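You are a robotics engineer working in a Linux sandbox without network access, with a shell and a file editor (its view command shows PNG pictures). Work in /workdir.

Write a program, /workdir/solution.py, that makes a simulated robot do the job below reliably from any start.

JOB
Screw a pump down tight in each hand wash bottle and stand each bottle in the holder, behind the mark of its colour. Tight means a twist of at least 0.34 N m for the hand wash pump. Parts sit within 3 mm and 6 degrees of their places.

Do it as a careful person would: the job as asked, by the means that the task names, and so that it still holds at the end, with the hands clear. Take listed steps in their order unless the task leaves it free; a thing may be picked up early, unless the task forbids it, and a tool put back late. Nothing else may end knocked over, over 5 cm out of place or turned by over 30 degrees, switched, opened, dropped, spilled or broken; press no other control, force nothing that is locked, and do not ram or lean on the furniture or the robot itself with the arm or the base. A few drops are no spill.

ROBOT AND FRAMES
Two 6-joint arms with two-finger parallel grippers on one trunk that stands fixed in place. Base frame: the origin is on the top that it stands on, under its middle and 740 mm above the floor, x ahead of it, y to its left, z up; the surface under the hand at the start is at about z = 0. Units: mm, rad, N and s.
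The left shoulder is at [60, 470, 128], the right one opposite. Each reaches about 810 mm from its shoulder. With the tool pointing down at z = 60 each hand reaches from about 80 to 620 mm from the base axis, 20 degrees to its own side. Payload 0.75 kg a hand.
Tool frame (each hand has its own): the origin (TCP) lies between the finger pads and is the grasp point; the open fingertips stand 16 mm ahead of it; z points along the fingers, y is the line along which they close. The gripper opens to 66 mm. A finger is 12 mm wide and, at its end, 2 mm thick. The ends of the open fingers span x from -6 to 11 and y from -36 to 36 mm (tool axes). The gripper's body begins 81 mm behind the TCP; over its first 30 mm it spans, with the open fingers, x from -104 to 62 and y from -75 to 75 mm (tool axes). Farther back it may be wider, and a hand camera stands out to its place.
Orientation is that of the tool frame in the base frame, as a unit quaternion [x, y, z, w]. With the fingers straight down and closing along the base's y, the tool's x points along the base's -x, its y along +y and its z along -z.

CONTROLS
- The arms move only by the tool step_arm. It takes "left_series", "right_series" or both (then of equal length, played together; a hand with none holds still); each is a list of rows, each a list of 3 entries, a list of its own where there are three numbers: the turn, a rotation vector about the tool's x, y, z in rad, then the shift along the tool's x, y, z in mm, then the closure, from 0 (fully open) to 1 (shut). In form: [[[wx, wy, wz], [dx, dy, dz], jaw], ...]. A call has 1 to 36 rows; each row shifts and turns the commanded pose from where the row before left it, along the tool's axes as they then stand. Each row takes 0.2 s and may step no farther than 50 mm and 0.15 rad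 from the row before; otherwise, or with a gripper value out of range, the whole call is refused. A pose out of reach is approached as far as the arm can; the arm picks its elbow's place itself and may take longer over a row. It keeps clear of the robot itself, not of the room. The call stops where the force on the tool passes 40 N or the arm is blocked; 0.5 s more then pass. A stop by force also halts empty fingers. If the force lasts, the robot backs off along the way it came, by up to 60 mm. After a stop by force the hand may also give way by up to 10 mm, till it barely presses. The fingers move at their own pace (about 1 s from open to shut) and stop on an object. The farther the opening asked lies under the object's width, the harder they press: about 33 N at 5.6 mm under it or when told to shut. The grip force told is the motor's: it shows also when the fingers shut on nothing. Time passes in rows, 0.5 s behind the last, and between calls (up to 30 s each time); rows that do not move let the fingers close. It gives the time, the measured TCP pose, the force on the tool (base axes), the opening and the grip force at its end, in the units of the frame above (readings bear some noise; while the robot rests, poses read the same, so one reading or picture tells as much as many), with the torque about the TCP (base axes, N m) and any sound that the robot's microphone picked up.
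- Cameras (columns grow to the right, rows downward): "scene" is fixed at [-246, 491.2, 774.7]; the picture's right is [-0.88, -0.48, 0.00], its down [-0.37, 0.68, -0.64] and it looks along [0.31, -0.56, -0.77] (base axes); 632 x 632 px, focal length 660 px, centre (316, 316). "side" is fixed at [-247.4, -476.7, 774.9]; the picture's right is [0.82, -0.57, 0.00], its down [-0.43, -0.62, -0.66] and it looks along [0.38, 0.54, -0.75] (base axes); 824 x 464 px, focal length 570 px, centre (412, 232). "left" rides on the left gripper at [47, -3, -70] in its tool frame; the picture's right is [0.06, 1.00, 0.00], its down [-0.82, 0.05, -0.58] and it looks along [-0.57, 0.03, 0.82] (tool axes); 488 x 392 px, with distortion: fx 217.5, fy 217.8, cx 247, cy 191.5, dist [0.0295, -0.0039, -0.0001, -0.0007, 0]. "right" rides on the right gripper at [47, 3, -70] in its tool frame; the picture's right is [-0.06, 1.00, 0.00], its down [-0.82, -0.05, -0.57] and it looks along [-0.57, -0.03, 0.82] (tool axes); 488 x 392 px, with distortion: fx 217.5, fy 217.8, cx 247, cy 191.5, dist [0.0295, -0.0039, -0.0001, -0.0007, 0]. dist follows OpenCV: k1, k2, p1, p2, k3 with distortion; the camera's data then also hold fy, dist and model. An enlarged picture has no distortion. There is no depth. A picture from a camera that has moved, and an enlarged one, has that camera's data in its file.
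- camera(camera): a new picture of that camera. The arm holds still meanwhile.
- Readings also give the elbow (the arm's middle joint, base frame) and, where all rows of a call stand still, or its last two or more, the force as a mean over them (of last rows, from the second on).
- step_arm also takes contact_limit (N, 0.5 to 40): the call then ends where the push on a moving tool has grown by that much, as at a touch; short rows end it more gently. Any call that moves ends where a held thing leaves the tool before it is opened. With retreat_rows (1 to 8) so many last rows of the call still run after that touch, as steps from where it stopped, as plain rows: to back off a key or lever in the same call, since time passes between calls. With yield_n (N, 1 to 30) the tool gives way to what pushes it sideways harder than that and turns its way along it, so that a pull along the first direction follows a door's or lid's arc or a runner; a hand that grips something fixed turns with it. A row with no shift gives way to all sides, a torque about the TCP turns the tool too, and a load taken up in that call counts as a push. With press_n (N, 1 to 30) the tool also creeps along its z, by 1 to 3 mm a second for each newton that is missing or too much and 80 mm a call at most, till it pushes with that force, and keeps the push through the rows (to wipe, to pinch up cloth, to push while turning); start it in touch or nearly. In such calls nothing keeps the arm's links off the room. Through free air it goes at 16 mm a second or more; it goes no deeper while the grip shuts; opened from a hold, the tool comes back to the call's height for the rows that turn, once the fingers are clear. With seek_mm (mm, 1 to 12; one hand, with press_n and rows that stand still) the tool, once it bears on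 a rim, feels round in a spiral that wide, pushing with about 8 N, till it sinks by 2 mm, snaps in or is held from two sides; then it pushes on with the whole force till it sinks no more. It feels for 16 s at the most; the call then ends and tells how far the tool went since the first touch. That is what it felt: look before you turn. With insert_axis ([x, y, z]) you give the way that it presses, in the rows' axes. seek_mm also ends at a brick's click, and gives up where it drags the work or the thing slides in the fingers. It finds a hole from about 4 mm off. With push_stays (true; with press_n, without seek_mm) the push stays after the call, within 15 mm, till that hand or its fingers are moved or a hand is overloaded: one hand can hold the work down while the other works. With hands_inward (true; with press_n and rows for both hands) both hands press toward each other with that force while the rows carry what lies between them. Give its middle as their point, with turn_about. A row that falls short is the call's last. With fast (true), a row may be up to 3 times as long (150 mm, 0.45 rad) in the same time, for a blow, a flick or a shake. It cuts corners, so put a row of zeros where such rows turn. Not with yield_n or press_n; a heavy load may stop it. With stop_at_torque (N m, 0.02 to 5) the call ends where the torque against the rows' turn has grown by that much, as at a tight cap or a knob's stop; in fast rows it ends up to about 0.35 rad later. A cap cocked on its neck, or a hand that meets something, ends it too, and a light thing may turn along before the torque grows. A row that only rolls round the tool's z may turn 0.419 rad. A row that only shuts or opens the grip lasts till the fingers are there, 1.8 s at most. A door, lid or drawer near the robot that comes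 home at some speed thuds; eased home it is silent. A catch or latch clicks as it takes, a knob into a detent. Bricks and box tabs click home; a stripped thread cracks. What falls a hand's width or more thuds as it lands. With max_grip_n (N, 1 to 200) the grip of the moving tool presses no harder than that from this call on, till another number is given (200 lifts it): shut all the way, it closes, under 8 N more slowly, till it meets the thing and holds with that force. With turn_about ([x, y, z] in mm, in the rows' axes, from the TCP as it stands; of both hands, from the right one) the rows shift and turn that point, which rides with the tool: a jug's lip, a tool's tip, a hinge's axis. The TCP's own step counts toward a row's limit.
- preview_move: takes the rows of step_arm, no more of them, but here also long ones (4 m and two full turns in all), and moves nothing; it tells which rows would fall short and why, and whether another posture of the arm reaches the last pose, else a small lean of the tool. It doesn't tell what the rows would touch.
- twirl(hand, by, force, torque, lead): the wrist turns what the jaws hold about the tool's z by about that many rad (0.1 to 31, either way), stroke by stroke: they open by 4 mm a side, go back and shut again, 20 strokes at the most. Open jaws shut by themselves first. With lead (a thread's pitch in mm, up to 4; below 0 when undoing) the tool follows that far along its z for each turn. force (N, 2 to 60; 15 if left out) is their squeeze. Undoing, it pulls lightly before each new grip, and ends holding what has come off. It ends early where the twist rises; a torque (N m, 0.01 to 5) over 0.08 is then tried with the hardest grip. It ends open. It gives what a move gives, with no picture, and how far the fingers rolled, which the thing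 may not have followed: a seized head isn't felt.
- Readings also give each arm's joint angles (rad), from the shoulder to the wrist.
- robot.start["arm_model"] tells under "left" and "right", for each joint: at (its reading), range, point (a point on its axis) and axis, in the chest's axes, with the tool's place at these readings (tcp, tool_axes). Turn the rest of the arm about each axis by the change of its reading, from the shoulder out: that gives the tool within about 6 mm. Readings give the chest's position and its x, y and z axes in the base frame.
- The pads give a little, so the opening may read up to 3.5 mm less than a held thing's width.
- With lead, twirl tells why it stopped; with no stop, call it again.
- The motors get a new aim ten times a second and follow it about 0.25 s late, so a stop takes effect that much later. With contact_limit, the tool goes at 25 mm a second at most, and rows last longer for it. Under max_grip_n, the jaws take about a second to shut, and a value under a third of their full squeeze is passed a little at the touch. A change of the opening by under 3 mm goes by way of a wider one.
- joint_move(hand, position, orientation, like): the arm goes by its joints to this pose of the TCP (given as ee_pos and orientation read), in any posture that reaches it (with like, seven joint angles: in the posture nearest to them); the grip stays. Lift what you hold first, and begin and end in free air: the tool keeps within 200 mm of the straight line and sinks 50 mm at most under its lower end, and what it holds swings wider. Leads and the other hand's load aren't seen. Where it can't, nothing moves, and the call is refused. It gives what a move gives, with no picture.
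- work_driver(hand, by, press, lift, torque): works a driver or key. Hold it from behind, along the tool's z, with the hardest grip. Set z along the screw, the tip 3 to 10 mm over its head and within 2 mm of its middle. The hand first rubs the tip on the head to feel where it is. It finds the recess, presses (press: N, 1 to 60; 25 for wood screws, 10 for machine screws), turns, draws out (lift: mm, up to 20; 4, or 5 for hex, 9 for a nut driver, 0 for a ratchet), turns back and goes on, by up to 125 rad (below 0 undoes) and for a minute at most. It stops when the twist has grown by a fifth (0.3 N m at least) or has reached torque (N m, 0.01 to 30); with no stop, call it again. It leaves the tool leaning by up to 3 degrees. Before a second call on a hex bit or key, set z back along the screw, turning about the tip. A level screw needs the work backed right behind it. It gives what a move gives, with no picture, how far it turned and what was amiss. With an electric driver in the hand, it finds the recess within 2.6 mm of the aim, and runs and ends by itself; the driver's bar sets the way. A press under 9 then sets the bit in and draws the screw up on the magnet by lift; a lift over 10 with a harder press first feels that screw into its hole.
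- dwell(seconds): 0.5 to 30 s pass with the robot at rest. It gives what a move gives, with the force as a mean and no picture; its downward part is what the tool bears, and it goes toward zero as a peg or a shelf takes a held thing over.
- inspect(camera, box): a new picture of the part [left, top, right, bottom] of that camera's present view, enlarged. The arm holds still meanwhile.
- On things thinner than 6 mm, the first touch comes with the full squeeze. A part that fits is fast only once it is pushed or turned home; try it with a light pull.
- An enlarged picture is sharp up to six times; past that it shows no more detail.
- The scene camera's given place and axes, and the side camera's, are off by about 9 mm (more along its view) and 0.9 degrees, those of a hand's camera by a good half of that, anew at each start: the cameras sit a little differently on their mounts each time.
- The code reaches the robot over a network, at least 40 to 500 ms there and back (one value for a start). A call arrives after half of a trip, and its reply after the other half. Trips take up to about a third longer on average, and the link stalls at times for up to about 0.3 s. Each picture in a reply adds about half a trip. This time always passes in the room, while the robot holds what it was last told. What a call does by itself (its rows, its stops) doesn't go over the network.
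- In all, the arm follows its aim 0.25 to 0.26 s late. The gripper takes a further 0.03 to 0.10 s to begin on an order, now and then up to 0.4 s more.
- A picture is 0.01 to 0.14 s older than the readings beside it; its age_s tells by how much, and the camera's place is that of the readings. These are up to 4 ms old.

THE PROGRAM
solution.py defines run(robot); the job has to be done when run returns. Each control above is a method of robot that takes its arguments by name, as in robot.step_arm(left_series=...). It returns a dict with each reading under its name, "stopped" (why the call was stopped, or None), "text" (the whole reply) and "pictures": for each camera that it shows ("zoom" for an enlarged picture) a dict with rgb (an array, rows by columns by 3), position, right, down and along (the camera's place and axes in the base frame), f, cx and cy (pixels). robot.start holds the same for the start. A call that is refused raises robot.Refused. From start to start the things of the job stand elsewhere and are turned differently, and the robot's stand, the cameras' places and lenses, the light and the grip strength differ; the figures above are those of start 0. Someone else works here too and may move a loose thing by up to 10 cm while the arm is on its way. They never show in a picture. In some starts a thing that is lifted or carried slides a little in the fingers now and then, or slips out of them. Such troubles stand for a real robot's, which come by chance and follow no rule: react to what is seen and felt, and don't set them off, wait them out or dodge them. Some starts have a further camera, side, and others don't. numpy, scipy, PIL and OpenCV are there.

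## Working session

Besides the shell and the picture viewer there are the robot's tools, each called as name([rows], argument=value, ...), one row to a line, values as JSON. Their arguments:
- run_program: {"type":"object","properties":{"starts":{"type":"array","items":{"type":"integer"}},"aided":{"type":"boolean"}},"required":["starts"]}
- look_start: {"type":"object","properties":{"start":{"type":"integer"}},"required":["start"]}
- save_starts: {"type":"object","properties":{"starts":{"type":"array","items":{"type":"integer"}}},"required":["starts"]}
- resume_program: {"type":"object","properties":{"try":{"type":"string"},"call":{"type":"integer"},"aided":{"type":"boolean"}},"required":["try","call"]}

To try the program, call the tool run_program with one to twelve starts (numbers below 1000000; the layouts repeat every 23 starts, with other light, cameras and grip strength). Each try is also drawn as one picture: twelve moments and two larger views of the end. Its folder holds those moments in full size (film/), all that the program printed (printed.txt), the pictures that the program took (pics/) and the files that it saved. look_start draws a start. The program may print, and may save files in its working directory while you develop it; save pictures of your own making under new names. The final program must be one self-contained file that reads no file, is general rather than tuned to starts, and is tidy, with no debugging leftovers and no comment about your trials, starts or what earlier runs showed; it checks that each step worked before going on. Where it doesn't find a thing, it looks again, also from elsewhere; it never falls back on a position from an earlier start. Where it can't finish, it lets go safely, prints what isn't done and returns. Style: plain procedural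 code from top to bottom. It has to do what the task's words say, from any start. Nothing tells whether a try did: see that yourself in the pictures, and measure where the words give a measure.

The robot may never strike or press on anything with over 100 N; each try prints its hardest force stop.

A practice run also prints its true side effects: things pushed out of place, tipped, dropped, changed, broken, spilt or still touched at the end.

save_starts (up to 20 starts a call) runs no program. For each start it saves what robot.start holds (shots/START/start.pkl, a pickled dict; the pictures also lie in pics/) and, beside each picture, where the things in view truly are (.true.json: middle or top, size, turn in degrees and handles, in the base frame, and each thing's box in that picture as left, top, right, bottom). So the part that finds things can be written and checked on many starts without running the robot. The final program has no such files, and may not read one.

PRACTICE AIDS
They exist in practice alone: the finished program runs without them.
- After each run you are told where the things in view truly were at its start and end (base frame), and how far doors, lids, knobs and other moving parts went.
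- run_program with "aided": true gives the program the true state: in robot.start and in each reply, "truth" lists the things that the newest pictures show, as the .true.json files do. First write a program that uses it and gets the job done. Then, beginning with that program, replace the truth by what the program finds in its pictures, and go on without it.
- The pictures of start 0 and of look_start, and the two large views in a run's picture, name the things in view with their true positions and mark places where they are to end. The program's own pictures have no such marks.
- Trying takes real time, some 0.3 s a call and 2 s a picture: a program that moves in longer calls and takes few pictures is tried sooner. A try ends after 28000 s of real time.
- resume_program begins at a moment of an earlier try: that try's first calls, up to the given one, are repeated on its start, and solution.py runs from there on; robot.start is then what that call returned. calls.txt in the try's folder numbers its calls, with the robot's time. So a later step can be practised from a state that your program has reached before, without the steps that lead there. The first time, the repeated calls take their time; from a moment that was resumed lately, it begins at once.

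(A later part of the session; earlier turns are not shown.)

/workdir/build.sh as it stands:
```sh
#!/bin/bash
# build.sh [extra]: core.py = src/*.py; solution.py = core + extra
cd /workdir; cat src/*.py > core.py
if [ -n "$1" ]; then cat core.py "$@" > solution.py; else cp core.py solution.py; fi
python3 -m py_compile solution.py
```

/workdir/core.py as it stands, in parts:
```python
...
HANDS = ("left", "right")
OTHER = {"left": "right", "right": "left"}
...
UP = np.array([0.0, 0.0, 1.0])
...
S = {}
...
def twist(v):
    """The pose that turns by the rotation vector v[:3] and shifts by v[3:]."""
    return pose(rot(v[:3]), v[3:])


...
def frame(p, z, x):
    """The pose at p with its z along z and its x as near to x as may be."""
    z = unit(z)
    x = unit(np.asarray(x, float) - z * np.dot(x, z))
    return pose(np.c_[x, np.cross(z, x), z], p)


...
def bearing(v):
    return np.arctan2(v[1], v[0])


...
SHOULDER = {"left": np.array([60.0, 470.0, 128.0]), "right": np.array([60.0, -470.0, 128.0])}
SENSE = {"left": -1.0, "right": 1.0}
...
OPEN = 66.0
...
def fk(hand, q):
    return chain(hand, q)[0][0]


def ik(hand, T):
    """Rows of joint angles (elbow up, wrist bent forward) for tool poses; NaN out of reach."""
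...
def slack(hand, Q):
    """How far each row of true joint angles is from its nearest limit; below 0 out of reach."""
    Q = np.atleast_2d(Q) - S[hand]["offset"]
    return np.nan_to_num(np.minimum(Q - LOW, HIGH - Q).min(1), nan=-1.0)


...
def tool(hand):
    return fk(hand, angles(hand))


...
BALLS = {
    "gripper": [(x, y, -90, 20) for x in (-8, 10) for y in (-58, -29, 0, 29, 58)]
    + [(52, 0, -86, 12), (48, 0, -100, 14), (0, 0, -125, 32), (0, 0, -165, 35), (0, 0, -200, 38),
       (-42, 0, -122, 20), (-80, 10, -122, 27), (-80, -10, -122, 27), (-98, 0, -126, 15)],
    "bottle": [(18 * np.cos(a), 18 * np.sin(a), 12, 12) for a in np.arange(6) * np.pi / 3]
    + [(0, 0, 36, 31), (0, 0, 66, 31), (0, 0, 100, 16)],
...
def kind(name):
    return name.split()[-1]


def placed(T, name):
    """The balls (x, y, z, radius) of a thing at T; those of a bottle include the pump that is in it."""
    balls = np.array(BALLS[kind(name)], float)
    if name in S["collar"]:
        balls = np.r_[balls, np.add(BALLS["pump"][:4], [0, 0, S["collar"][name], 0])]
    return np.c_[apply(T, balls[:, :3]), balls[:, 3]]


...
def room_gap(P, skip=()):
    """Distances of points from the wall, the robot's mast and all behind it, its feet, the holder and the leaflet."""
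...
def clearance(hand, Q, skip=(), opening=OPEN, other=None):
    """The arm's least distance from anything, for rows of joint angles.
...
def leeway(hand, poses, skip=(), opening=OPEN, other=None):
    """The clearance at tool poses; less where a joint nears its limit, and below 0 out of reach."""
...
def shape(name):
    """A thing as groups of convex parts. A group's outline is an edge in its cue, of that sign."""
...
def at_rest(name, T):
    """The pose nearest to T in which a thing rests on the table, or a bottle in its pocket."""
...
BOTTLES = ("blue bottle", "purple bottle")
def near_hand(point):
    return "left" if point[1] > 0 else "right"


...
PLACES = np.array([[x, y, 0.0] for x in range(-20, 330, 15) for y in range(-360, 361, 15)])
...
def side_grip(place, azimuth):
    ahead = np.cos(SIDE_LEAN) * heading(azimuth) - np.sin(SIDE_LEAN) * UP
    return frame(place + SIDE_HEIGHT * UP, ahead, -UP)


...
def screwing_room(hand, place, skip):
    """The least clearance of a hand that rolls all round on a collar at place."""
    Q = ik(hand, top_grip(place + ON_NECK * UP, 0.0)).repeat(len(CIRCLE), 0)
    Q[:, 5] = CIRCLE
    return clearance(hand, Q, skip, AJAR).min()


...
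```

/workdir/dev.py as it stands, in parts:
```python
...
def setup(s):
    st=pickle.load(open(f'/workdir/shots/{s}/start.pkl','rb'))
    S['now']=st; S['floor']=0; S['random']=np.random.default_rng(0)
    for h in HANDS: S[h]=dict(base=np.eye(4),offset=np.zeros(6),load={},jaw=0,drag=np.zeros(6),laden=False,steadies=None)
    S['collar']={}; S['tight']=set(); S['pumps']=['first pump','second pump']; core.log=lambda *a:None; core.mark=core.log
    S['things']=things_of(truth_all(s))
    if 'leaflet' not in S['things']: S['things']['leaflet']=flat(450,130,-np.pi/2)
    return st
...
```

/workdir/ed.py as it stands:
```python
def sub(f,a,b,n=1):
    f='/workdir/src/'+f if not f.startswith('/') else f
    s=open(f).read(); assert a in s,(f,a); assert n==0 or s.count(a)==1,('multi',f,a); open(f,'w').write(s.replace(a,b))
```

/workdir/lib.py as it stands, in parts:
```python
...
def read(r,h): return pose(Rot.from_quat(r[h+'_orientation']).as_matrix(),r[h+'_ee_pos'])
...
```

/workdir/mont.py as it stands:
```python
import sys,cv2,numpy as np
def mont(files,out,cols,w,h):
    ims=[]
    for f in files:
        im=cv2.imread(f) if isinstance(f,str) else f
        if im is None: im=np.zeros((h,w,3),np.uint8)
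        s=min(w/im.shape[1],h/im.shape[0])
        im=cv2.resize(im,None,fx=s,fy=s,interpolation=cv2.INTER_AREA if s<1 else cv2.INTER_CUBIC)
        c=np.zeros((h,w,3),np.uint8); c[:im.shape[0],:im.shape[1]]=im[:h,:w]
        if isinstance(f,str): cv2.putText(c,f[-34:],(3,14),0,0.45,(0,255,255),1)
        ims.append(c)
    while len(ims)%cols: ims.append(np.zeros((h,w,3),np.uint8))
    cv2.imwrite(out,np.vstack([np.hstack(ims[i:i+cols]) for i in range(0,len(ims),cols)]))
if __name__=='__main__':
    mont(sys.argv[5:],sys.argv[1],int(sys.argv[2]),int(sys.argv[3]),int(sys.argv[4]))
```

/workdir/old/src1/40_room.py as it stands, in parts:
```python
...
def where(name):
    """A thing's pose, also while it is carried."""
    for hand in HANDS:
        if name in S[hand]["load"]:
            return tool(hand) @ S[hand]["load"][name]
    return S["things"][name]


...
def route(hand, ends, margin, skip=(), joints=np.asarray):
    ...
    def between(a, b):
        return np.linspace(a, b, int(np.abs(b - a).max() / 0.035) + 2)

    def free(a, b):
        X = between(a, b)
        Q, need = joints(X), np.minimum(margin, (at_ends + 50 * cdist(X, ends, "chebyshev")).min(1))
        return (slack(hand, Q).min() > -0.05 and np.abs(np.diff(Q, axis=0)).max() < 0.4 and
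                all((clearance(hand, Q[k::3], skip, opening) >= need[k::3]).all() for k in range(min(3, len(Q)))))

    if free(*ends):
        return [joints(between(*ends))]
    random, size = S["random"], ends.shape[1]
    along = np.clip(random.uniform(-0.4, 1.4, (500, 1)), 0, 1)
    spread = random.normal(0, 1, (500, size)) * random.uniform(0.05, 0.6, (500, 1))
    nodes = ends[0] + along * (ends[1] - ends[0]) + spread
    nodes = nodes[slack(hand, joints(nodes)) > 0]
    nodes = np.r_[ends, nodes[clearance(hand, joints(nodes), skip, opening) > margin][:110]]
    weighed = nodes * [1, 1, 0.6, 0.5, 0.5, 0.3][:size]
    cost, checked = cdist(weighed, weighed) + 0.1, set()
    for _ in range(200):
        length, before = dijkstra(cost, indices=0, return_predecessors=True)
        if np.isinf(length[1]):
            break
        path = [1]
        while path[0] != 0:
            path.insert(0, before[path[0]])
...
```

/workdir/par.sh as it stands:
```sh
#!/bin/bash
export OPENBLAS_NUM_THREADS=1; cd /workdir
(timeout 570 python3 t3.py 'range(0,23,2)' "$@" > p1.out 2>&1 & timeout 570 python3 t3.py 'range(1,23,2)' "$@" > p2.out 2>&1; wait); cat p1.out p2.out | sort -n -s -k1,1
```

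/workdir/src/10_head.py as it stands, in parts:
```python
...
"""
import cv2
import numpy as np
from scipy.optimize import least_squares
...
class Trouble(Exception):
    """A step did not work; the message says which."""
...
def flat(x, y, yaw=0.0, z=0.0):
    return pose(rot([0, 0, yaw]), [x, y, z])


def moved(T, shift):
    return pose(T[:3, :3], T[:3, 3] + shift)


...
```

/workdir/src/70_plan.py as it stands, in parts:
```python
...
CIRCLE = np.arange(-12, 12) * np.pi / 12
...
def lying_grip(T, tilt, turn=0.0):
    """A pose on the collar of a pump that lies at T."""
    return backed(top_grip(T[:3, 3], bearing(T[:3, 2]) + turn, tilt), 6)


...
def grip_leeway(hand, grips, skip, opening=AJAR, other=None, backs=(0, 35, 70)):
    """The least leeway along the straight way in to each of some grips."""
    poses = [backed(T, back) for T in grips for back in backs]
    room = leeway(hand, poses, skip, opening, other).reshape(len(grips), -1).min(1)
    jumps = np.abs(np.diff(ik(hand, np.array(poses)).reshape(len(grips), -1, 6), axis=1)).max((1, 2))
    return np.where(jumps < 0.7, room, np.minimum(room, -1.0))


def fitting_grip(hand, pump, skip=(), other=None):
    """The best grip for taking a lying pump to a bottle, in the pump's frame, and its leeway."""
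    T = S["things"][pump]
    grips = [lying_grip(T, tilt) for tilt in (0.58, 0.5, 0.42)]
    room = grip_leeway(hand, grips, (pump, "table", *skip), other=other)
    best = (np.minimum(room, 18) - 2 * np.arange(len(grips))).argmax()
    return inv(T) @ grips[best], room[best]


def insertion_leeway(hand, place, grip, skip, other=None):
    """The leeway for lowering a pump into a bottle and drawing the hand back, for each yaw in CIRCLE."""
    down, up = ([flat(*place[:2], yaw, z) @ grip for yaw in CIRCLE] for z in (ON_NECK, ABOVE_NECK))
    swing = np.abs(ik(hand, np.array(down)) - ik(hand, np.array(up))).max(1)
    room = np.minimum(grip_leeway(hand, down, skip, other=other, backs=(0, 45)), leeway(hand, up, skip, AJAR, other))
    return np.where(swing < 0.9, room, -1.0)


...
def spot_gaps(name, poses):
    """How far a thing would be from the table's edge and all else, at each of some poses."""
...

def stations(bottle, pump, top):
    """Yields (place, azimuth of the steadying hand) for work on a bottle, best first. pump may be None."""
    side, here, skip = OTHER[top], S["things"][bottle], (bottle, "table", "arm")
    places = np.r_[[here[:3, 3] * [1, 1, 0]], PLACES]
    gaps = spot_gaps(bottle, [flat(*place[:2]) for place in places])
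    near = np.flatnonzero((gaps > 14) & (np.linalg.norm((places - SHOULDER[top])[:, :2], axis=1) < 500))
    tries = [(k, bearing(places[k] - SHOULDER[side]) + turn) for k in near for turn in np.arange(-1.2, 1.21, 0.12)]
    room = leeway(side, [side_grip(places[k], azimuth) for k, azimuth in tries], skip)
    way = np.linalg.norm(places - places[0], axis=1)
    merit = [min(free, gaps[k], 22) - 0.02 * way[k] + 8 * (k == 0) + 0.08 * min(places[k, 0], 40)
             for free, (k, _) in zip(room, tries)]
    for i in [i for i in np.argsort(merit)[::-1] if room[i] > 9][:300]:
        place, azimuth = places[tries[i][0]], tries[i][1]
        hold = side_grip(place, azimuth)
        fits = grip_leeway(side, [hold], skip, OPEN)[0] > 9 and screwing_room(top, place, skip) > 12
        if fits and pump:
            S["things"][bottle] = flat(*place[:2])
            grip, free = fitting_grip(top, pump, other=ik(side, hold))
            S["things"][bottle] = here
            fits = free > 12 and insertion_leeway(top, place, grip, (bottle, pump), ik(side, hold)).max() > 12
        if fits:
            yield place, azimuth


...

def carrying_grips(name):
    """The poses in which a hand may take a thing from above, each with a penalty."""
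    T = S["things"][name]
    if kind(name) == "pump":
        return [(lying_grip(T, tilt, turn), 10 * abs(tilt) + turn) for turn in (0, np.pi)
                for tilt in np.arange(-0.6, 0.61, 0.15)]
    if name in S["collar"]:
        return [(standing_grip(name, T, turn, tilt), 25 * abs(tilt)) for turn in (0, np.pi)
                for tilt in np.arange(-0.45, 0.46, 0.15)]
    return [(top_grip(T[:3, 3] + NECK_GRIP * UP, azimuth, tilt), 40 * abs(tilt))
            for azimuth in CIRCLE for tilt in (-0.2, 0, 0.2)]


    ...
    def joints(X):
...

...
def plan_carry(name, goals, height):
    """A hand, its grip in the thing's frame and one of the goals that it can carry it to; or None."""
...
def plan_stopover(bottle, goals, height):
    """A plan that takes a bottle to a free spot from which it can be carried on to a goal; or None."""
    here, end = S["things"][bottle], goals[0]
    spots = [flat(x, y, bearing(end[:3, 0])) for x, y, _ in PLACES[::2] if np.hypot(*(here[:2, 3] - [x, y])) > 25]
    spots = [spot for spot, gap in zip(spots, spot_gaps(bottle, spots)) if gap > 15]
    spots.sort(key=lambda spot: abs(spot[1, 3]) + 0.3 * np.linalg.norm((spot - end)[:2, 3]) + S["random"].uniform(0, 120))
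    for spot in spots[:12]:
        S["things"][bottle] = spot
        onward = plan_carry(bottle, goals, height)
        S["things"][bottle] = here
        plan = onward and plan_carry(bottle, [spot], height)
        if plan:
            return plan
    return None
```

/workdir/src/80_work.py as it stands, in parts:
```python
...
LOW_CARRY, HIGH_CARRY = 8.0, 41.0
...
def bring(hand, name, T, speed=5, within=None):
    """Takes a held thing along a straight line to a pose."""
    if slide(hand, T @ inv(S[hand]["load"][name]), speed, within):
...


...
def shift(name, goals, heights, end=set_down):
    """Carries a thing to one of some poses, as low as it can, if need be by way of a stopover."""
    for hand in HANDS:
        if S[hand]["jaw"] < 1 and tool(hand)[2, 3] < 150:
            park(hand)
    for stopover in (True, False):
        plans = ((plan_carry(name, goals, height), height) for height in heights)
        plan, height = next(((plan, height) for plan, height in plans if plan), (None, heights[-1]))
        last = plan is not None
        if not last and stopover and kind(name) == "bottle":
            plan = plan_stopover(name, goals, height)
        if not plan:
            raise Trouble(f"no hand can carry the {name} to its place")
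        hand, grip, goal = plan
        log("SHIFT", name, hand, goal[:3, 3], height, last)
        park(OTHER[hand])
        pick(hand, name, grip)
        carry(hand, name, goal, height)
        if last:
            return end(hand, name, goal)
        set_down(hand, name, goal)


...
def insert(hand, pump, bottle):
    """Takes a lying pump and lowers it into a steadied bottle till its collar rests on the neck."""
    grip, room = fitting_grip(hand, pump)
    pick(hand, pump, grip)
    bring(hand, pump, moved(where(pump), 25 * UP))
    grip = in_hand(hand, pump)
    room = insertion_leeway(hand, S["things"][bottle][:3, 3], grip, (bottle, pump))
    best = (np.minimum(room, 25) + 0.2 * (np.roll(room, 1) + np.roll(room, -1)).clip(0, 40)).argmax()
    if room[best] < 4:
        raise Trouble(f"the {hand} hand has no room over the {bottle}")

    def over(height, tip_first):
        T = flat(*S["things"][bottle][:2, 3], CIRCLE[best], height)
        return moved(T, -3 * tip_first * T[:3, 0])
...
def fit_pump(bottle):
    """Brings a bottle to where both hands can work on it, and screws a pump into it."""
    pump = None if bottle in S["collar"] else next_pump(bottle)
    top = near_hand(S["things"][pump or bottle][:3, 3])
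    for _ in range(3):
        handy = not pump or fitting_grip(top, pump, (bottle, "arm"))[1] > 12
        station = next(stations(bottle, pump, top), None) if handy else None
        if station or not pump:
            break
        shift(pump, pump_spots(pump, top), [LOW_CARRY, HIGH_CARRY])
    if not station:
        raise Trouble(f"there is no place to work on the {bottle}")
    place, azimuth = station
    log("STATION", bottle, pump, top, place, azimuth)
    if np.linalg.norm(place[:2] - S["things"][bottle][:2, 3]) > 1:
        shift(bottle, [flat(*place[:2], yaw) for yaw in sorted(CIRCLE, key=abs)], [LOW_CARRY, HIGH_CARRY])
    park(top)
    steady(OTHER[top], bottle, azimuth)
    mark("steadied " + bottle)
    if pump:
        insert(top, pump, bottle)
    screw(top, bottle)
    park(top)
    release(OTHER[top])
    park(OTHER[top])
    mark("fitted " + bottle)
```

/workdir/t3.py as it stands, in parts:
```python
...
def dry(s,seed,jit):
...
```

```bash
cd /workdir && cat > b.py <<'EOF'
from t3 import *
def pv(s):
    setup(s)
    for h in HANDS:
        side=-SENSE[h]; S[h].update(q=ik(h, frame([210, side * 380, 340], [0, -side * 0.2, -1], [0, side, 0]))[0],w=66.)
    im=np.full((400,660,3),255,np.uint8)
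    def px(p): return (int(330-p[1]*.62),int(330-p[0]*.62))
    G=np.array([[x,y,5.] for x in range(-85,520,4) for y in range(-530,530,4)])
    for p in G[room_gap(G)<1]: cv2.circle(im,px(p),2,(190,190,190),-1)
    for n,T in S['things'].items():
        if kind(n) in BALLS:
            for b in placed(T,n): cv2.circle(im,px(b),int(b[3]*.62),(255,180,180) if 'blue' in n else (255,150,255) if 'purple' in n else (120,120,120),-1)
    for side,col in (('left',(0,0,255)),('right',(0,160,0))):
        top=OTHER[side]
        for name,r in (('all',2),('none',1)):
            skip=('table','arm',*BOTTLES,*S['pumps']) if name=='none' else ('table','arm',*S['pumps'],'blue bottle' if top=='right' else 'purple bottle')
            P=[p for p in PLACES if room_gap(p[None]+[0,0,20])[0]>44 and np.linalg.norm((p-SHOULDER[top])[:2])<500]
            A=np.arange(-1.2,1.21,0.12)
            room=leeway(side,[side_grip(p,bearing(p-SHOULDER[side])+a) for p in P for a in A],skip).reshape(len(P),-1).max(1)
            for p,f in zip(P,room):
                if f>9 and screwing_room(top,p,skip)>12: cv2.circle(im,(px(p)[0]+(2 if side=='left' else -2),px(p)[1]),r,col,-1)
    cv2.imwrite(f'v/p{s}.png',im); return f'v/p{s}.png'
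import os
os.system('python3 mont.py v/m.png 3 660 400 '+' '.join(pv(s) for s in (10,21,9,7,15,0,3,8,5)))
EOF
OPENBLAS_NUM_THREADS=1 python3 b.py
```

```text
(no output)
```

View /workdir/v/m.png

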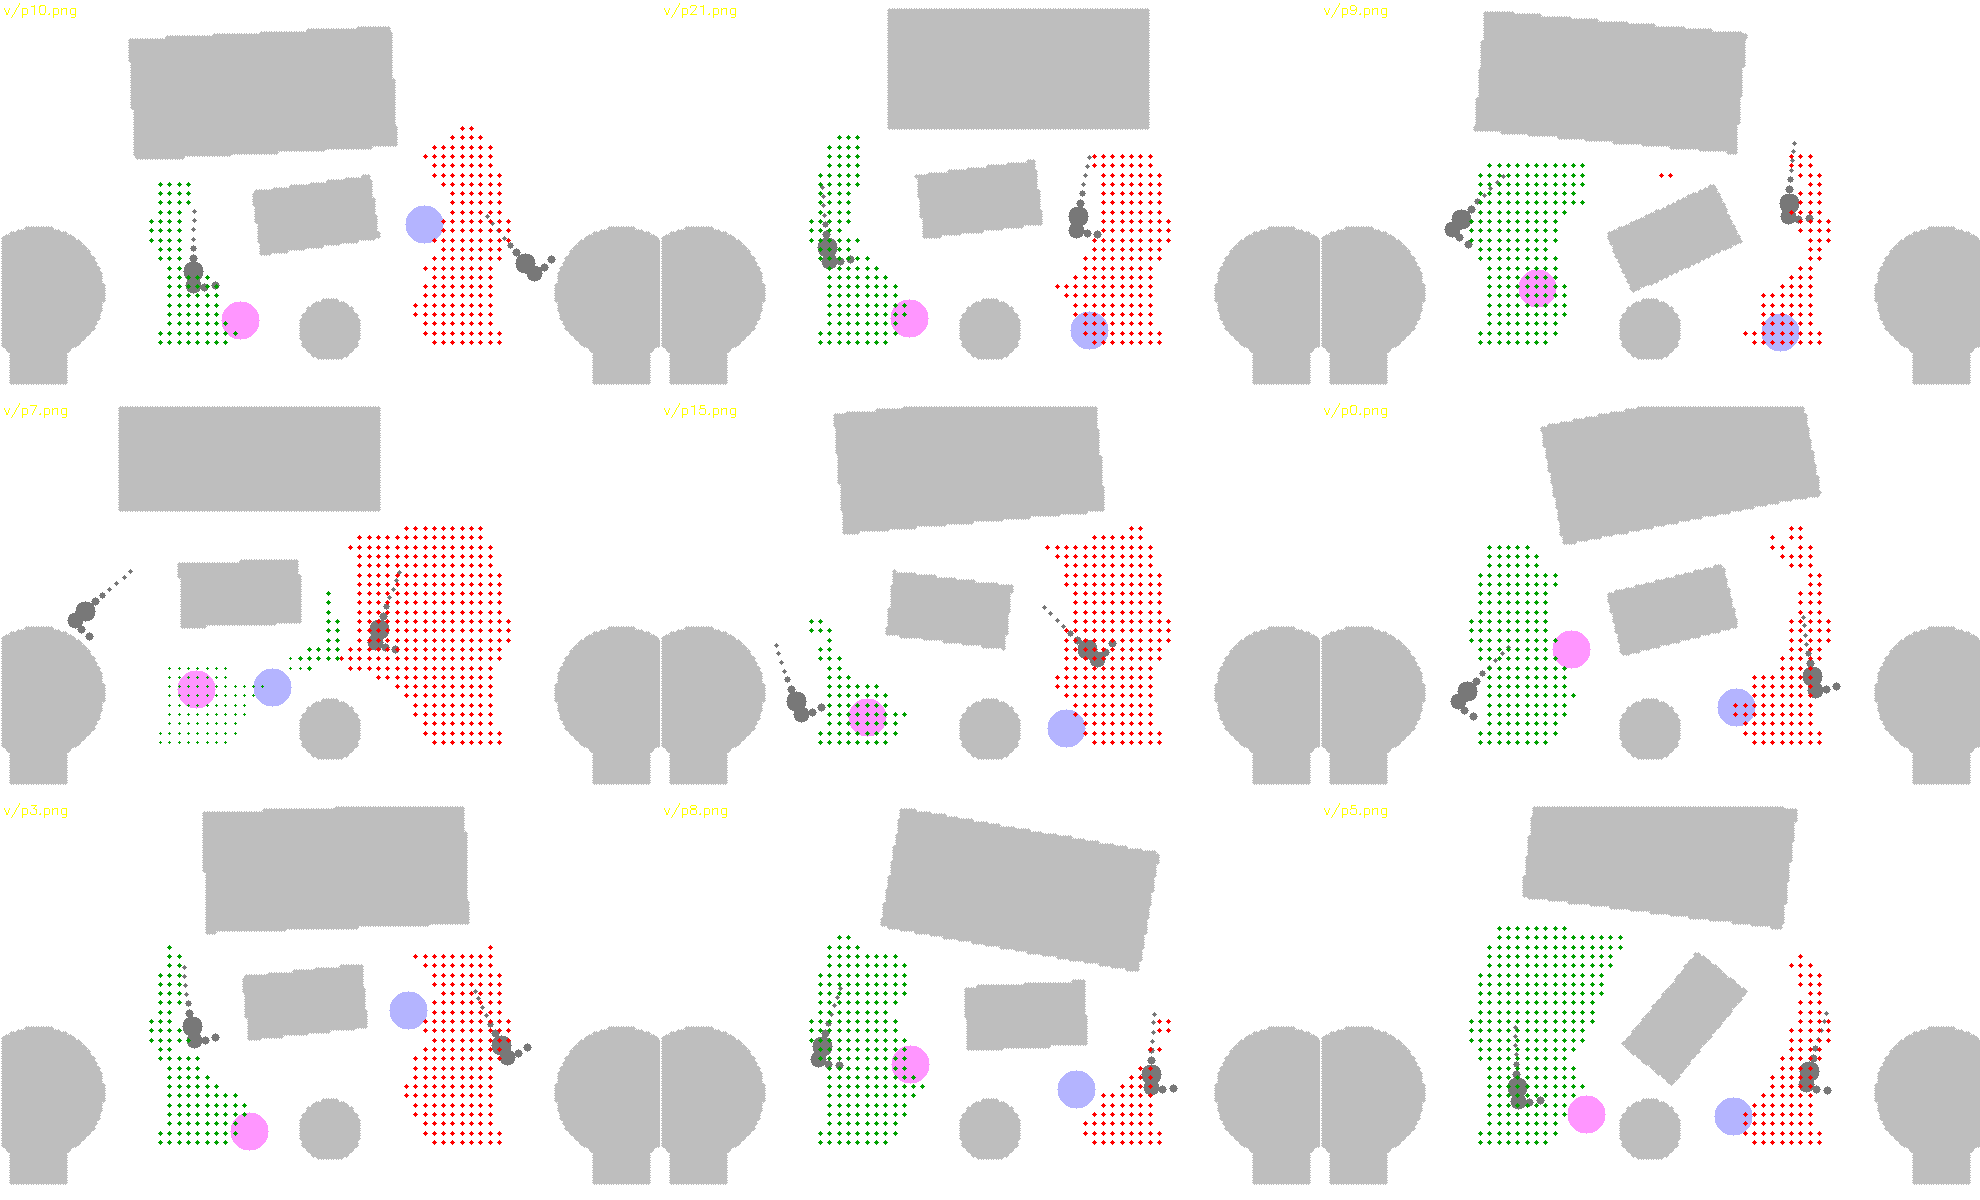

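```bash
cd /workdir && python3 - <<'EOF'
from ed import sub
s=open('src/70_plan.py').read()
a=s.index('def stations('); b=s.index('def carrying_grips')
s=s[:a]+'''@contextmanager
def supposing(poses):
    """For a while, takes things to be at other poses, or away where the pose is None."""
    real = S["things"]
    S["things"] = {name: T for name, T in {**real, **poses}.items() if T is not None}
    try:
        yield
    finally:
        S["things"] = real


def workable(bottle, pump, top, place, azimuth, margin):
    """Whether one hand can steady a bottle at a place while the other, top, fetches the pump and screws it in."""
    side, hold, skip = OTHER[top], side_grip(place, azimuth), (bottle, "table", "arm")
    if grip_leeway(side, [hold], skip, OPEN)[0] < margin - 3 or screwing_room(top, place, skip) < margin:
        return False
    if not pump:
        return True
    with supposing({bottle: flat(*place[:2])}):
        grip, free = fitting_grip(top, pump, other=ik(side, hold))
    return free > margin and insertion_leeway(top, place, grip, (bottle, pump), ik(side, hold)).max() > margin


def stations(bottle, pump, top):
    """Yields (place, azimuth of the steadying hand) for work on a bottle, best first. pump may be None."""
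    side, skip = OTHER[top], (bottle, "table", "arm")
    places = np.r_[[S["things"][bottle][:3, 3] * [1, 1, 0]], PLACES]
    gaps = spot_gaps(bottle, [flat(*place[:2]) for place in places])
    apart = cdist(places, places)
    way = dijkstra(apart * (apart < 35) * (gaps > 11), indices=0).clip(0, 1000)
    near = (gaps > 14) & (np.linalg.norm((places - SHOULDER[top])[:, :2], axis=1) < 500) & (way < (400 if pump else 2000))
    tries = [(k, bearing(places[k] - SHOULDER[side]) + turn) for k in np.flatnonzero(near)
             for turn in np.arange(-1.2, 1.21, 0.12)]
    room = leeway(side, [side_grip(places[k], azimuth) for k, azimuth in tries], skip) if tries else []
    merit = [min(free, gaps[k], 22) - 0.02 * way[k] + 8 * (k == 0) + 0.08 * min(places[k, 0], 40)
             for free, (k, _) in zip(room, tries)]
    for i in [i for i in np.argsort(merit)[::-1] if room[i] > 9][:300]:
        place, azimuth = places[tries[i][0]], tries[i][1]
        if workable(bottle, pump, top, place, azimuth, 12):
            yield place, azimuth


def pump_spots(pump, hand):
    """Poses to which a lying pump may be shifted for the hand to take it well, best first."""
    T = at_rest(pump, S["things"][pump])
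    centred = moved(T, -T[:3, 3] * [1, 1, 0])
    spots = [(flat(x, y, turn) @ centred, turn) for x, y, _ in PLACES[::3] for turn in CIRCLE[::2]
             if np.hypot(x - T[0, 3], y - T[1, 3]) < 330 and near_hand([x, y]) == hand]
    gaps = spot_gaps(pump, [spot for spot, _ in spots])
    spots = [(*spots[k], gaps[k]) for k in np.flatnonzero(gaps > 15)]
    room = grip_leeway(hand, [lying_grip(spot, 0.58) for spot, _, _ in spots], (pump, "table", "arm"))
    merit = [min(gap, 50) + min(free, 40) + 0.05 * spot[0, 3] - 0.1 * np.linalg.norm((spot - T)[:3, 3])
             - 4 * abs(turn) + S["random"].uniform(0, 10) for (spot, turn, gap), free in zip(spots, room)]
    return [spots[i][0] for i in np.argsort(merit)[::-1] if room[i] > 18]


def clearing_spots(bottle, pump, top):
    """Poses to which a pump may be shifted so that there is a good station for the bottle."""
    with supposing({pump: None}):
        free = list(islice(stations(bottle, None, top), 0, 120, 10))
    spots = pump_spots(pump, top)[:300]

    def suits(spot, place, azimuth):
        with supposing({pump: spot}):
            return spot_gaps(bottle, [flat(*place[:2])])[0] > 25 and workable(bottle, pump, top, place, azimuth, 15)

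    for place, azimuth in free:
        good = list(islice((spot for spot in spots if suits(spot, place, azimuth)), 30))
        if len(good) > 4:
            return good
    return spots[:60]


'''+s[b:]
open('src/70_plan.py','w').write(s)
sub('70_plan.py','''        S["things"][bottle] = spot
        onward = plan_carry(bottle, goals, height)
        S["things"][bottle] = here
''','''        with supposing({bottle: spot}):
            onward = plan_carry(bottle, goals, height)
''')
sub('10_head.py','import cv2\n','from contextlib import contextmanager\nfrom itertools import islice\n\nimport cv2\n')
sub('80_work.py','shift(pump, pump_spots(pump, top), [LOW_CARRY, HIGH_CARRY])','shift(pump, clearing_spots(bottle, pump, top), [LOW_CARRY, HIGH_CARRY])')
sub('80_work.py','''        plans = ((plan_carry(name, goals, height), height) for height in heights)
        plan, height = next(((plan, height) for plan, height in plans if plan), (None, heights[-1]))
        last = plan is not None
        if not last and stopover and kind(name) == "bottle":
            plan = plan_stopover(name, goals, height)
        if not plan:
            raise Trouble(f"no hand can carry the {name} to its place")
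''','''        for height in heights:
            last = plan = plan_carry(name, goals, height)
            if not plan and stopover and kind(name) == "bottle":
                plan = plan_stopover(name, goals, height)
            if plan:
                break
        else:
            raise Trouble(f"no hand can carry the {name} to its place")
''')
sub('80_work.py','goal[:3, 3], height, last)','goal[:3, 3], height, bool(last))')
EOF
./build.sh; ./par.sh 0
```

```text
0 ST(265,-240) | blue r h8 (265,-240) | second pump l h8 (115,270) | ST(130,180) | purple l h8 (130,180) | blue r h41 (187,12) | purple l h41 (210,-81) jump 0.13 sim 508s cpu 23s
1 ST(190,-135) | blue r h8 (190,-135) | ST(10,165) | purple l h8 (10,165) | [m16] | blue r h41 (226,42) | purple l h41 (220,137) jump 0.14 sim 509s cpu 11s
2 ST(55,-135) | blue r h8 (55,-135) | FAIL the right arm finds no free way @fit_pump>insert>travel>route jump 0.14 sim 62s cpu 12s
3 first pump r h8 (265,-330) | ST(205,-195) | blue r h8 (205,-195) | second pump l h8 (265,255) | ST(40,210) | purple l h8 (40,210) | blue r h41 (207,88) | purple l h41 (217,-7) jump 0.14 sim 539s cpu 22s
4 ST(143,-130) | second pump l h8 (10,285) | ST(250,210) | purple l h8 (250,210) | blue r h41 (143,128) | purple l h41 (159,34) jump 0.14 sim 512s cpu 10s
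5 ST(235,-255) | blue r h8 (235,-255) | ST(130,150) | purple l h8 (130,150) | [m11] | blue r h41 (213,-90) | purple l h41 (139,-31) jump 0.14 sim 500s cpu 14s
6 ST(265,-225) | blue r h8 (265,-225) | ST(190,165) | purple l h8 (190,165) | blue r h41 (178,-20) | [m4] | purple l h41 (160,-114) | [m7] jump 0.14 sim 512s cpu 16s
7 ST(295,-150) | [m7] | blue r h8 (295,-150) | FAIL the right arm finds no free way @fit_pump>insert>travel>route jump 0.13 sim 69s cpu 14s
8 first pump r h8 (220,-330) | ST(40,-240) | blue r h8 (40,-240) | ST(100,165) | purple l h8 (100,165) | blue r h41 (187,-10) | purple l h41 (192,-105) jump 0.14 sim 542s cpu 18s
9 ST(-20,-240) | blue r h8 (-20,-240) | second pump l h8 (220,300) | ST(67,181) | FAIL the left arm finds no free way @fit_pump>insert>travel>route jump 0.13 sim 279s cpu 15s
10 first pump r h8 (250,-315) | ST(160,-225) | blue r h8 (160,-225) | second pump l h8 (190,285) | ST(40,240) | purple l h8 (40,240) | FAIL the left arm finds no free way @fit_pump>insert>travel>route jump 0.13 sim 351s cpu 20s
11 first pump r h8 (205,-315) | ST(40,-210) | blue r h8 (40,-210) | second pump l h8 (235,285) | ST(145,135) | purple l h8 (145,135) | blue r h41 (212,-133) | purple l h41 (187,-42) jump 0.14 sim 544s cpu 15s
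12 ST(71,-144) | second pump l h8 (235,330) | ST(17,196) | blue r h41 (243,125) | purple l h41 (216,34) jump 0.14 sim 484s cpu 13s
13 ST(220,-165) | blue r h8 (220,-165) | second pump l h8 (265,345) | ST(70,255) | purple l h8 (70,255) | [m16] | blue r h41 (198,113) | purple l h41 (216,19) jump 0.14 sim 493s cpu 13s
14 ST(250,-225) | blue r h8 (250,-225) | second pump l h8 (235,330) | ST(55,180) | purple l h8 (55,180) | [m16] | blue r h41 (235,87) | purple l h41 (231,-8) jump 0.14 sim 499s cpu 12s
15 ST(220,-225) | [m7] | blue r h8 (220,-225) | [m7] | FAIL the right arm finds no free way @fit_pump>insert>travel>route jump 0.13 sim 67s cpu 22s
16 ST(115,-165) | blue r h8 (115,-165) | ST(55,180) | purple l h8 (55,180) | blue l h41 (249,89) | purple l h41 (239,-6) jump 0.14 sim 476s cpu 7s
17 ST(34,-206) | second pump l h8 (205,315) | ST(55,195) | purple l h8 (55,195) | blue r h41 (211,76) | purple l h41 (226,-18) jump 0.14 sim 479s cpu 11s
18 ST(280,-105) | blue r h8 (280,-105) | second pump l h8 (265,345) | ST(220,240) | purple l h8 (220,240) | blue r h41 (162,59) | purple l h41 (164,-36) jump 0.14 sim 506s cpu 11s
19 first pump r h8 (250,-270) | ST(100,-225) | blue r h8 (100,-225) | ST(130,255) | purple l h8 (130,255) | VIA blue r h41 (100,60) | blue l h41 (206,63) | purple l h41 (194,-31) jump 0.14 sim 570s cpu 11s
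20 ST(115,-150) | blue r h8 (115,-150) | second pump l h8 (205,315) | ST(40,225) | purple l h8 (40,225) | [m16] | blue l h41 (205,114) | purple l h41 (240,26) jump 0.13 sim 512s cpu 13s
21 first pump r h8 (250,-225) | ST(40,-195) | blue r h8 (40,-195) | second pump l h8 (250,270) | ST(55,195) | purple l h8 (55,195) | blue r h41 (210,65) | purple l h41 (222,-29) jump 0.14 sim 566s cpu 18s
22 ST(190,-165) | blue r h8 (190,-165) | second pump l h8 (220,345) | ST(40,240) | purple l h8 (40,240) | blue r h41 (202,107) | purple l h41 (181,14) jump 0.13 sim 509s cpu 9s
```

```bash
cd /workdir && cat > b.py <<'EOF'
from t3 import *
import t3
_r=core.route
def route(h,ends,m,skip=(),joints=np.asarray):
    try: return _r(h,ends,m,skip,joints)
    except Trouble:
        if joints is np.asarray:
            ends=np.array(ends); print(ends,slack(h,ends),clearance(h,ends,skip,32.)); X=np.linspace(*ends,25)
            print(clearance(h,X,skip,32.).round(0)); print(clearance(h,X,('arm',),32.).round(0)); print(clearance(h,X,('arm','leaflet'),32.).round(0))
            print([fk(h,q)[:3,3].round() for q in ends],[fk(h,q)[:3,2] for q in ends])
        raise
core.route=route
for s in (2,7,9,10,15): dry(s,0,False)
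EOF
OPENBLAS_NUM_THREADS=1 python3 b.py
```

```text
[[ 1.96 -0.27  2.67 -0.84  0.8   1.97]
 [ 2.13 -0.2   2.08 -1.01  1.4  -1.31]] [0.33 0.75] [14.63 13.02]
[ 15.  -3. -12.  -9.  -7.  -8.  -1.   6.   4.   3.  -0.  -3.  -3.  -1.   3.   6.  10.  12.  14.  13.  12.   8.   5.   7.  13.]
[22. 30. 37. 35. 28. 19. 12.  7.  4.  3. -0. -3. -3. -1.  3.  6. 10. 12. 14. 13. 12.  8.  5.  7. 13.]
[22. 30. 37. 35. 28. 19. 12.  7.  4.  3. -0. -3. -3. -1.  3.  6. 10. 12. 14. 13. 12.  8.  5.  7. 13.]
[array([  82., -241.,   45.]), array([  52., -141.,  233.])] [array([ 0.45,  0.31, -0.84]), array([ 0.71,  0.45, -0.55])]
2 ST(55,-135) | blue r h8 (55,-135) | FAIL the right arm finds no free way @fit_pump>insert>travel>route>route jump 0.14 sim 62s cpu 9s
[[ 1.55  0.38  1.76 -0.52  1.19  2.09]
 [ 0.49  0.24  1.58  1.    1.73  1.18]] [0.79 0.42] [-1.11 13.02]
[ -1.  -3.  -5.  -8. -12. -21. -28. -25. -24. -26. -30. -33. -28. -18. -12.  -4.   3.   5.   4.   7.   3.   3.   0.   1.  13.]
[21.  8. -0. -4. -2.  3.  9. 15. 15. 15. 15. 17. 19. 23. 22. 23. 20. 16. 12.  8.  3.  3.  0.  1. 13.]
[21.  8. -0. -4. -2.  3.  9. 15. 15. 15. 15. 17. 19. 23. 22. 23. 20. 16. 12.  8.  3.  3.  0.  1. 13.]
[array([160., -79.,  46.]), array([ 301., -152.,  233.])] [array([ 0.46, -0.14, -0.88]), array([-0.64,  0.6 , -0.48])]
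7 ST(295,-150) | [m7] | blue r h8 (295,-150) | FAIL the right arm finds no free way @fit_pump>insert>travel>route>route jump 0.13 sim 69s cpu 11s
[[ 0.46 -0.43  2.79  0.89  0.53 -1.52]
 [ 2.18 -0.28  2.16 -0.98  1.52 -1.24]] [0.21 0.63] [21.48 13.02]
[21. 23. 17.  5.  2.  6.  1. -8. -5.  2.  8.  7.  7.  9. 11. 15. 21. 27. 23. 18. 15.  7.  6.  0. 13.]
[21. 23. 25. 27. 26. 19.  1. -8. -5.  2.  8.  7.  7.  9. 11. 15. 21. 28. 29. 23. 15.  7.  6.  0. 13.]
[21. 23. 25. 27. 26. 19.  1. -8. -5.  2.  8.  7.  7.  9. 11. 15. 21. 28. 29. 23. 15.  7.  6.  0. 13.]
[array([219., 303.,  46.]), array([ 60., 181., 233.])] [array([ 0.17, -0.52, -0.84]), array([ 0.75, -0.38, -0.55])]
9 ST(-20,-240) | blue r h8 (-20,-240) | second pump l h8 (220,300) | ST(67,181) | FAIL the left arm finds no free way @fit_pump>insert>travel>route>route jump 0.13 sim 279s cpu 15s
[[ 0.51 -0.4   2.77  0.88  0.66 -1.73]
 [ 2.42 -0.37  2.23 -0.9   1.71 -1.11]] [0.23 0.44] [21.48 13.02]
[ 21.  15.   4.  -3.  -2.  -0. -19. -27. -14.  -1.  10.  10.  10.  11.  11.  13.  15.  20.  25.  20.  14.   7.   7.   1.  13.]
[ 21.  24.  26.  27.  20.  -0. -19. -27. -14.  -1.  10.  10.  10.  11.  11.  13.  15.  20.  25.  20.  14.   7.   7.   1.  13.]
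[ 21.  24.  26.  27.  20.  -0. -19. -27. -14.  -1.  10.  10.  10.  11.  11.  13.  15.  20.  25.  20.  14.   7.   7.   1.  13.]
[array([190., 288.,  46.]), array([ 33., 240., 233.])] [array([ 0.01, -0.55, -0.84]), array([ 0.75, -0.38, -0.55])]
10 first pump r h8 (250,-315) | ST(160,-225) | blue r h8 (160,-225) | second pump l h8 (190,285) | ST(40,240) | purple l h8 (40,240) | FAIL the left arm finds no free way @fit_pump>insert>travel>route>route jump 0.13 sim 351s cpu 17s
[[ 1.6  -0.11  2.5  -0.94  0.5   1.57]
 [ 0.36 -0.39  2.25  1.02  1.37  1.36]] [0.25 0.75] [10.1  13.02]
[ 10.  -0.  -9. -12. -19. -19. -24. -29. -23. -20. -21. -19. -16. -14. -10.  -7.  -3.  -1.   6.   6.   2.  -3.   0.  -3.  13.]
[ 22.  24.  15.   4.  -2. -13. -24. -29. -23. -20. -21. -19. -16. -14. -10.  -7.  -3.  -1.   6.   6.   2.  -3.   0.  -3.  13.]
[ 22.  24.  15.   4.  -2. -13. -24. -29. -23. -20. -21. -19. -16. -14. -10.  -7.  -3.  -1.   6.   6.   2.  -3.   0.  -3.  13.]
[array([ 127., -159.,   45.]), array([ 224., -230.,  233.])] [array([ 0.37,  0.4 , -0.84]), array([-0.25,  0.8 , -0.55])]
15 ST(220,-225) | [m7] | blue r h8 (220,-225) | [m7] | FAIL the right arm finds no free way @fit_pump>insert>travel>route>route jump 0.13 sim 67s cpu 20s
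```

```bash
cd /workdir && python3 - <<'EOF'
from ed import sub
sub('40_room.py','''    nodes = ends[0] + along * (ends[1] - ends[0]) + spread
''','''    nodes = ends[0] + along * (ends[1] - ends[0]) + spread
    if joints is np.asarray:
        nodes[::3] = ik(hand, [raised(fk(hand, ends[k % 2])) for k in range(len(nodes[::3]))])
''')
sub('40_room.py','''    if free(*ends):
        return [joints(between(*ends))]
    random, size = S["random"], ends.shape[1]
''','''    def raised(T):
        rise = random.uniform(20, 220)
        return moved(T @ twist(rise * random.normal(0, [1e-3] * 3 + [0.2] * 3)), rise * (UP - random.random() * T[:3, 2]))

    if free(*ends):
        return [joints(between(*ends))]
    random, size = S["random"], ends.shape[1]
''')
sub('80_work.py','''    bring(hand, pump, moved(where(pump), 25 * UP))
''','''    bring(hand, pump, moved(where(pump), -35 * tool(hand)[:3, 2]))
''')
sub('70_plan.py','''room = grip_leeway(hand, grips, (pump, "table", *skip), other=other)''','''room = grip_leeway(hand, grips, (pump, "table", *skip), other=other, backs=(0, 35, 70, 105))''')
EOF
./build.sh; ./par.sh 0
```

```text
0 ST(265,-240) | blue r h8 (265,-240) | second pump l h8 (55,285) | ST(130,180) | purple l h8 (130,180) | blue r h41 (187,12) | [m7] | purple l h41 (210,-81) | [m7] jump 0.13 sim 489s cpu 22s
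1 ST(190,-135) | blue r h8 (190,-135) | ST(10,165) | purple l h8 (10,165) | blue r h41 (226,42) | purple l h41 (220,137) jump 0.14 sim 510s cpu 8s
2 ST(55,-135) | blue r h8 (55,-135) | second pump l h8 (220,345) | ST(40,240) | purple l h8 (40,240) | blue r h41 (185,94) | purple l h41 (193,-1) jump 0.14 sim 523s cpu 11s
3 first pump r h8 (265,-330) | ST(205,-195) | blue r h8 (205,-195) | second pump l h8 (250,270) | ST(40,210) | purple l h8 (40,210) | blue r h41 (207,88) | purple l h41 (217,-7) jump 0.14 sim 530s cpu 18s
4 ST(143,-130) | second pump l h8 (10,285) | ST(250,210) | purple l h8 (250,210) | blue r h41 (143,128) | purple l h41 (159,34) jump 0.13 sim 499s cpu 11s
5 ST(235,-255) | blue r h8 (235,-255) | ST(130,150) | purple l h8 (130,150) | blue r h41 (213,-90) | purple l h41 (139,-31) jump 0.14 sim 503s cpu 8s
6 ST(265,-225) | blue r h8 (265,-225) | ST(190,165) | purple l h8 (190,165) | blue r h41 (178,-20) | purple l h41 (160,-114) | [m7] jump 0.14 sim 502s cpu 10s
7 ST(295,-150) | [m7] | blue r h8 (295,-150) | FAIL the right arm finds no free way @fit_pump>insert>travel>route jump 0.13 sim 70s cpu 14s
8 first pump r h8 (220,-330) | ST(40,-240) | blue r h8 (40,-240) | second pump l h8 (250,315) | ST(100,165) | purple l h8 (100,165) | blue r h41 (187,-10) | purple l h41 (192,-105) jump 0.13 sim 555s cpu 17s
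9 ST(-20,-240) | blue r h8 (-20,-240) | second pump l h8 (220,300) | ST(67,181) | blue r h41 (133,8) | purple l h41 (173,-79) jump 0.13 sim 501s cpu 12s
10 first pump r h8 (250,-315) | ST(160,-225) | blue r h8 (160,-225) | second pump l h8 (190,330) | ST(40,240) | purple l h8 (40,240) | blue r h41 (184,71) | purple l h41 (197,-23) jump 0.13 sim 541s cpu 18s
11 first pump r h8 (205,-315) | ST(40,-210) | blue r h8 (40,-210) | [m16] | second pump l h8 (175,300) | ST(145,135) | purple l h8 (145,135) | blue r h41 (212,-133) | purple l h41 (187,-42) jump 0.14 sim 546s cpu 19s
12 ST(71,-144) | second pump l h8 (235,330) | ST(17,196) | blue r h41 (243,125) | purple l h41 (216,34) jump 0.13 sim 451s cpu 11s
13 ST(220,-165) | blue r h8 (220,-165) | second pump l h8 (250,360) | ST(70,255) | purple l h8 (70,255) | [m11] | blue r h41 (198,113) | purple l h41 (216,19) jump 0.14 sim 510s cpu 16s
14 ST(250,-225) | blue r h8 (250,-225) | second pump l h8 (220,300) | ST(55,180) | purple l h8 (55,180) | blue r h41 (235,87) | purple l h41 (231,-8) jump 0.14 sim 526s cpu 11s
15 ST(220,-225) | [m7] | blue r h8 (220,-225) | [m7] | [m11] | ST(115,255) | purple l h8 (115,255) | blue r h41 (205,112) | purple l h41 (193,18) jump 0.14 sim 495s cpu 23s
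16 first pump r h8 (295,-270) | ST(115,-165) | blue r h8 (115,-165) | ST(55,180) | purple l h8 (55,180) | blue r h41 (249,89) | purple l h41 (239,-6) jump 0.14 sim 492s cpu 11s
17 ST(34,-206) | [m16] | second pump l h8 (250,315) | ST(55,195) | purple l h8 (55,195) | blue r h41 (211,76) | purple l h41 (226,-18) jump 0.13 sim 481s cpu 12s
18 ST(280,-105) | blue r h8 (280,-105) | second pump l h8 (130,300) | ST(235,240) | purple l h8 (235,240) | blue r h41 (162,59) | purple l h41 (164,-36) jump 0.14 sim 516s cpu 11s
19 first pump r h8 (250,-270) | ST(100,-225) | blue r h8 (100,-225) | ST(130,255) | purple l h8 (130,255) | blue r h41 (206,63) | purple l h41 (194,-31) jump 0.14 sim 539s cpu 12s
20 ST(115,-150) | blue r h8 (115,-150) | second pump l h8 (190,330) | ST(40,225) | purple l h8 (40,225) | blue l h41 (205,114) | purple l h41 (240,26) jump 0.14 sim 519s cpu 11s
21 first pump r h8 (250,-225) | ST(40,-195) | blue r h8 (40,-195) | second pump l h8 (235,285) | ST(55,195) | purple l h8 (55,195) | blue r h41 (210,65) | purple l h41 (222,-29) jump 0.14 sim 540s cpu 21s
22 ST(190,-165) | blue r h8 (190,-165) | second pump l h8 (220,300) | ST(40,240) | purple l h8 (40,240) | blue r h41 (202,107) | purple l h41 (181,14) jump 0.14 sim 526s cpu 10s
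```

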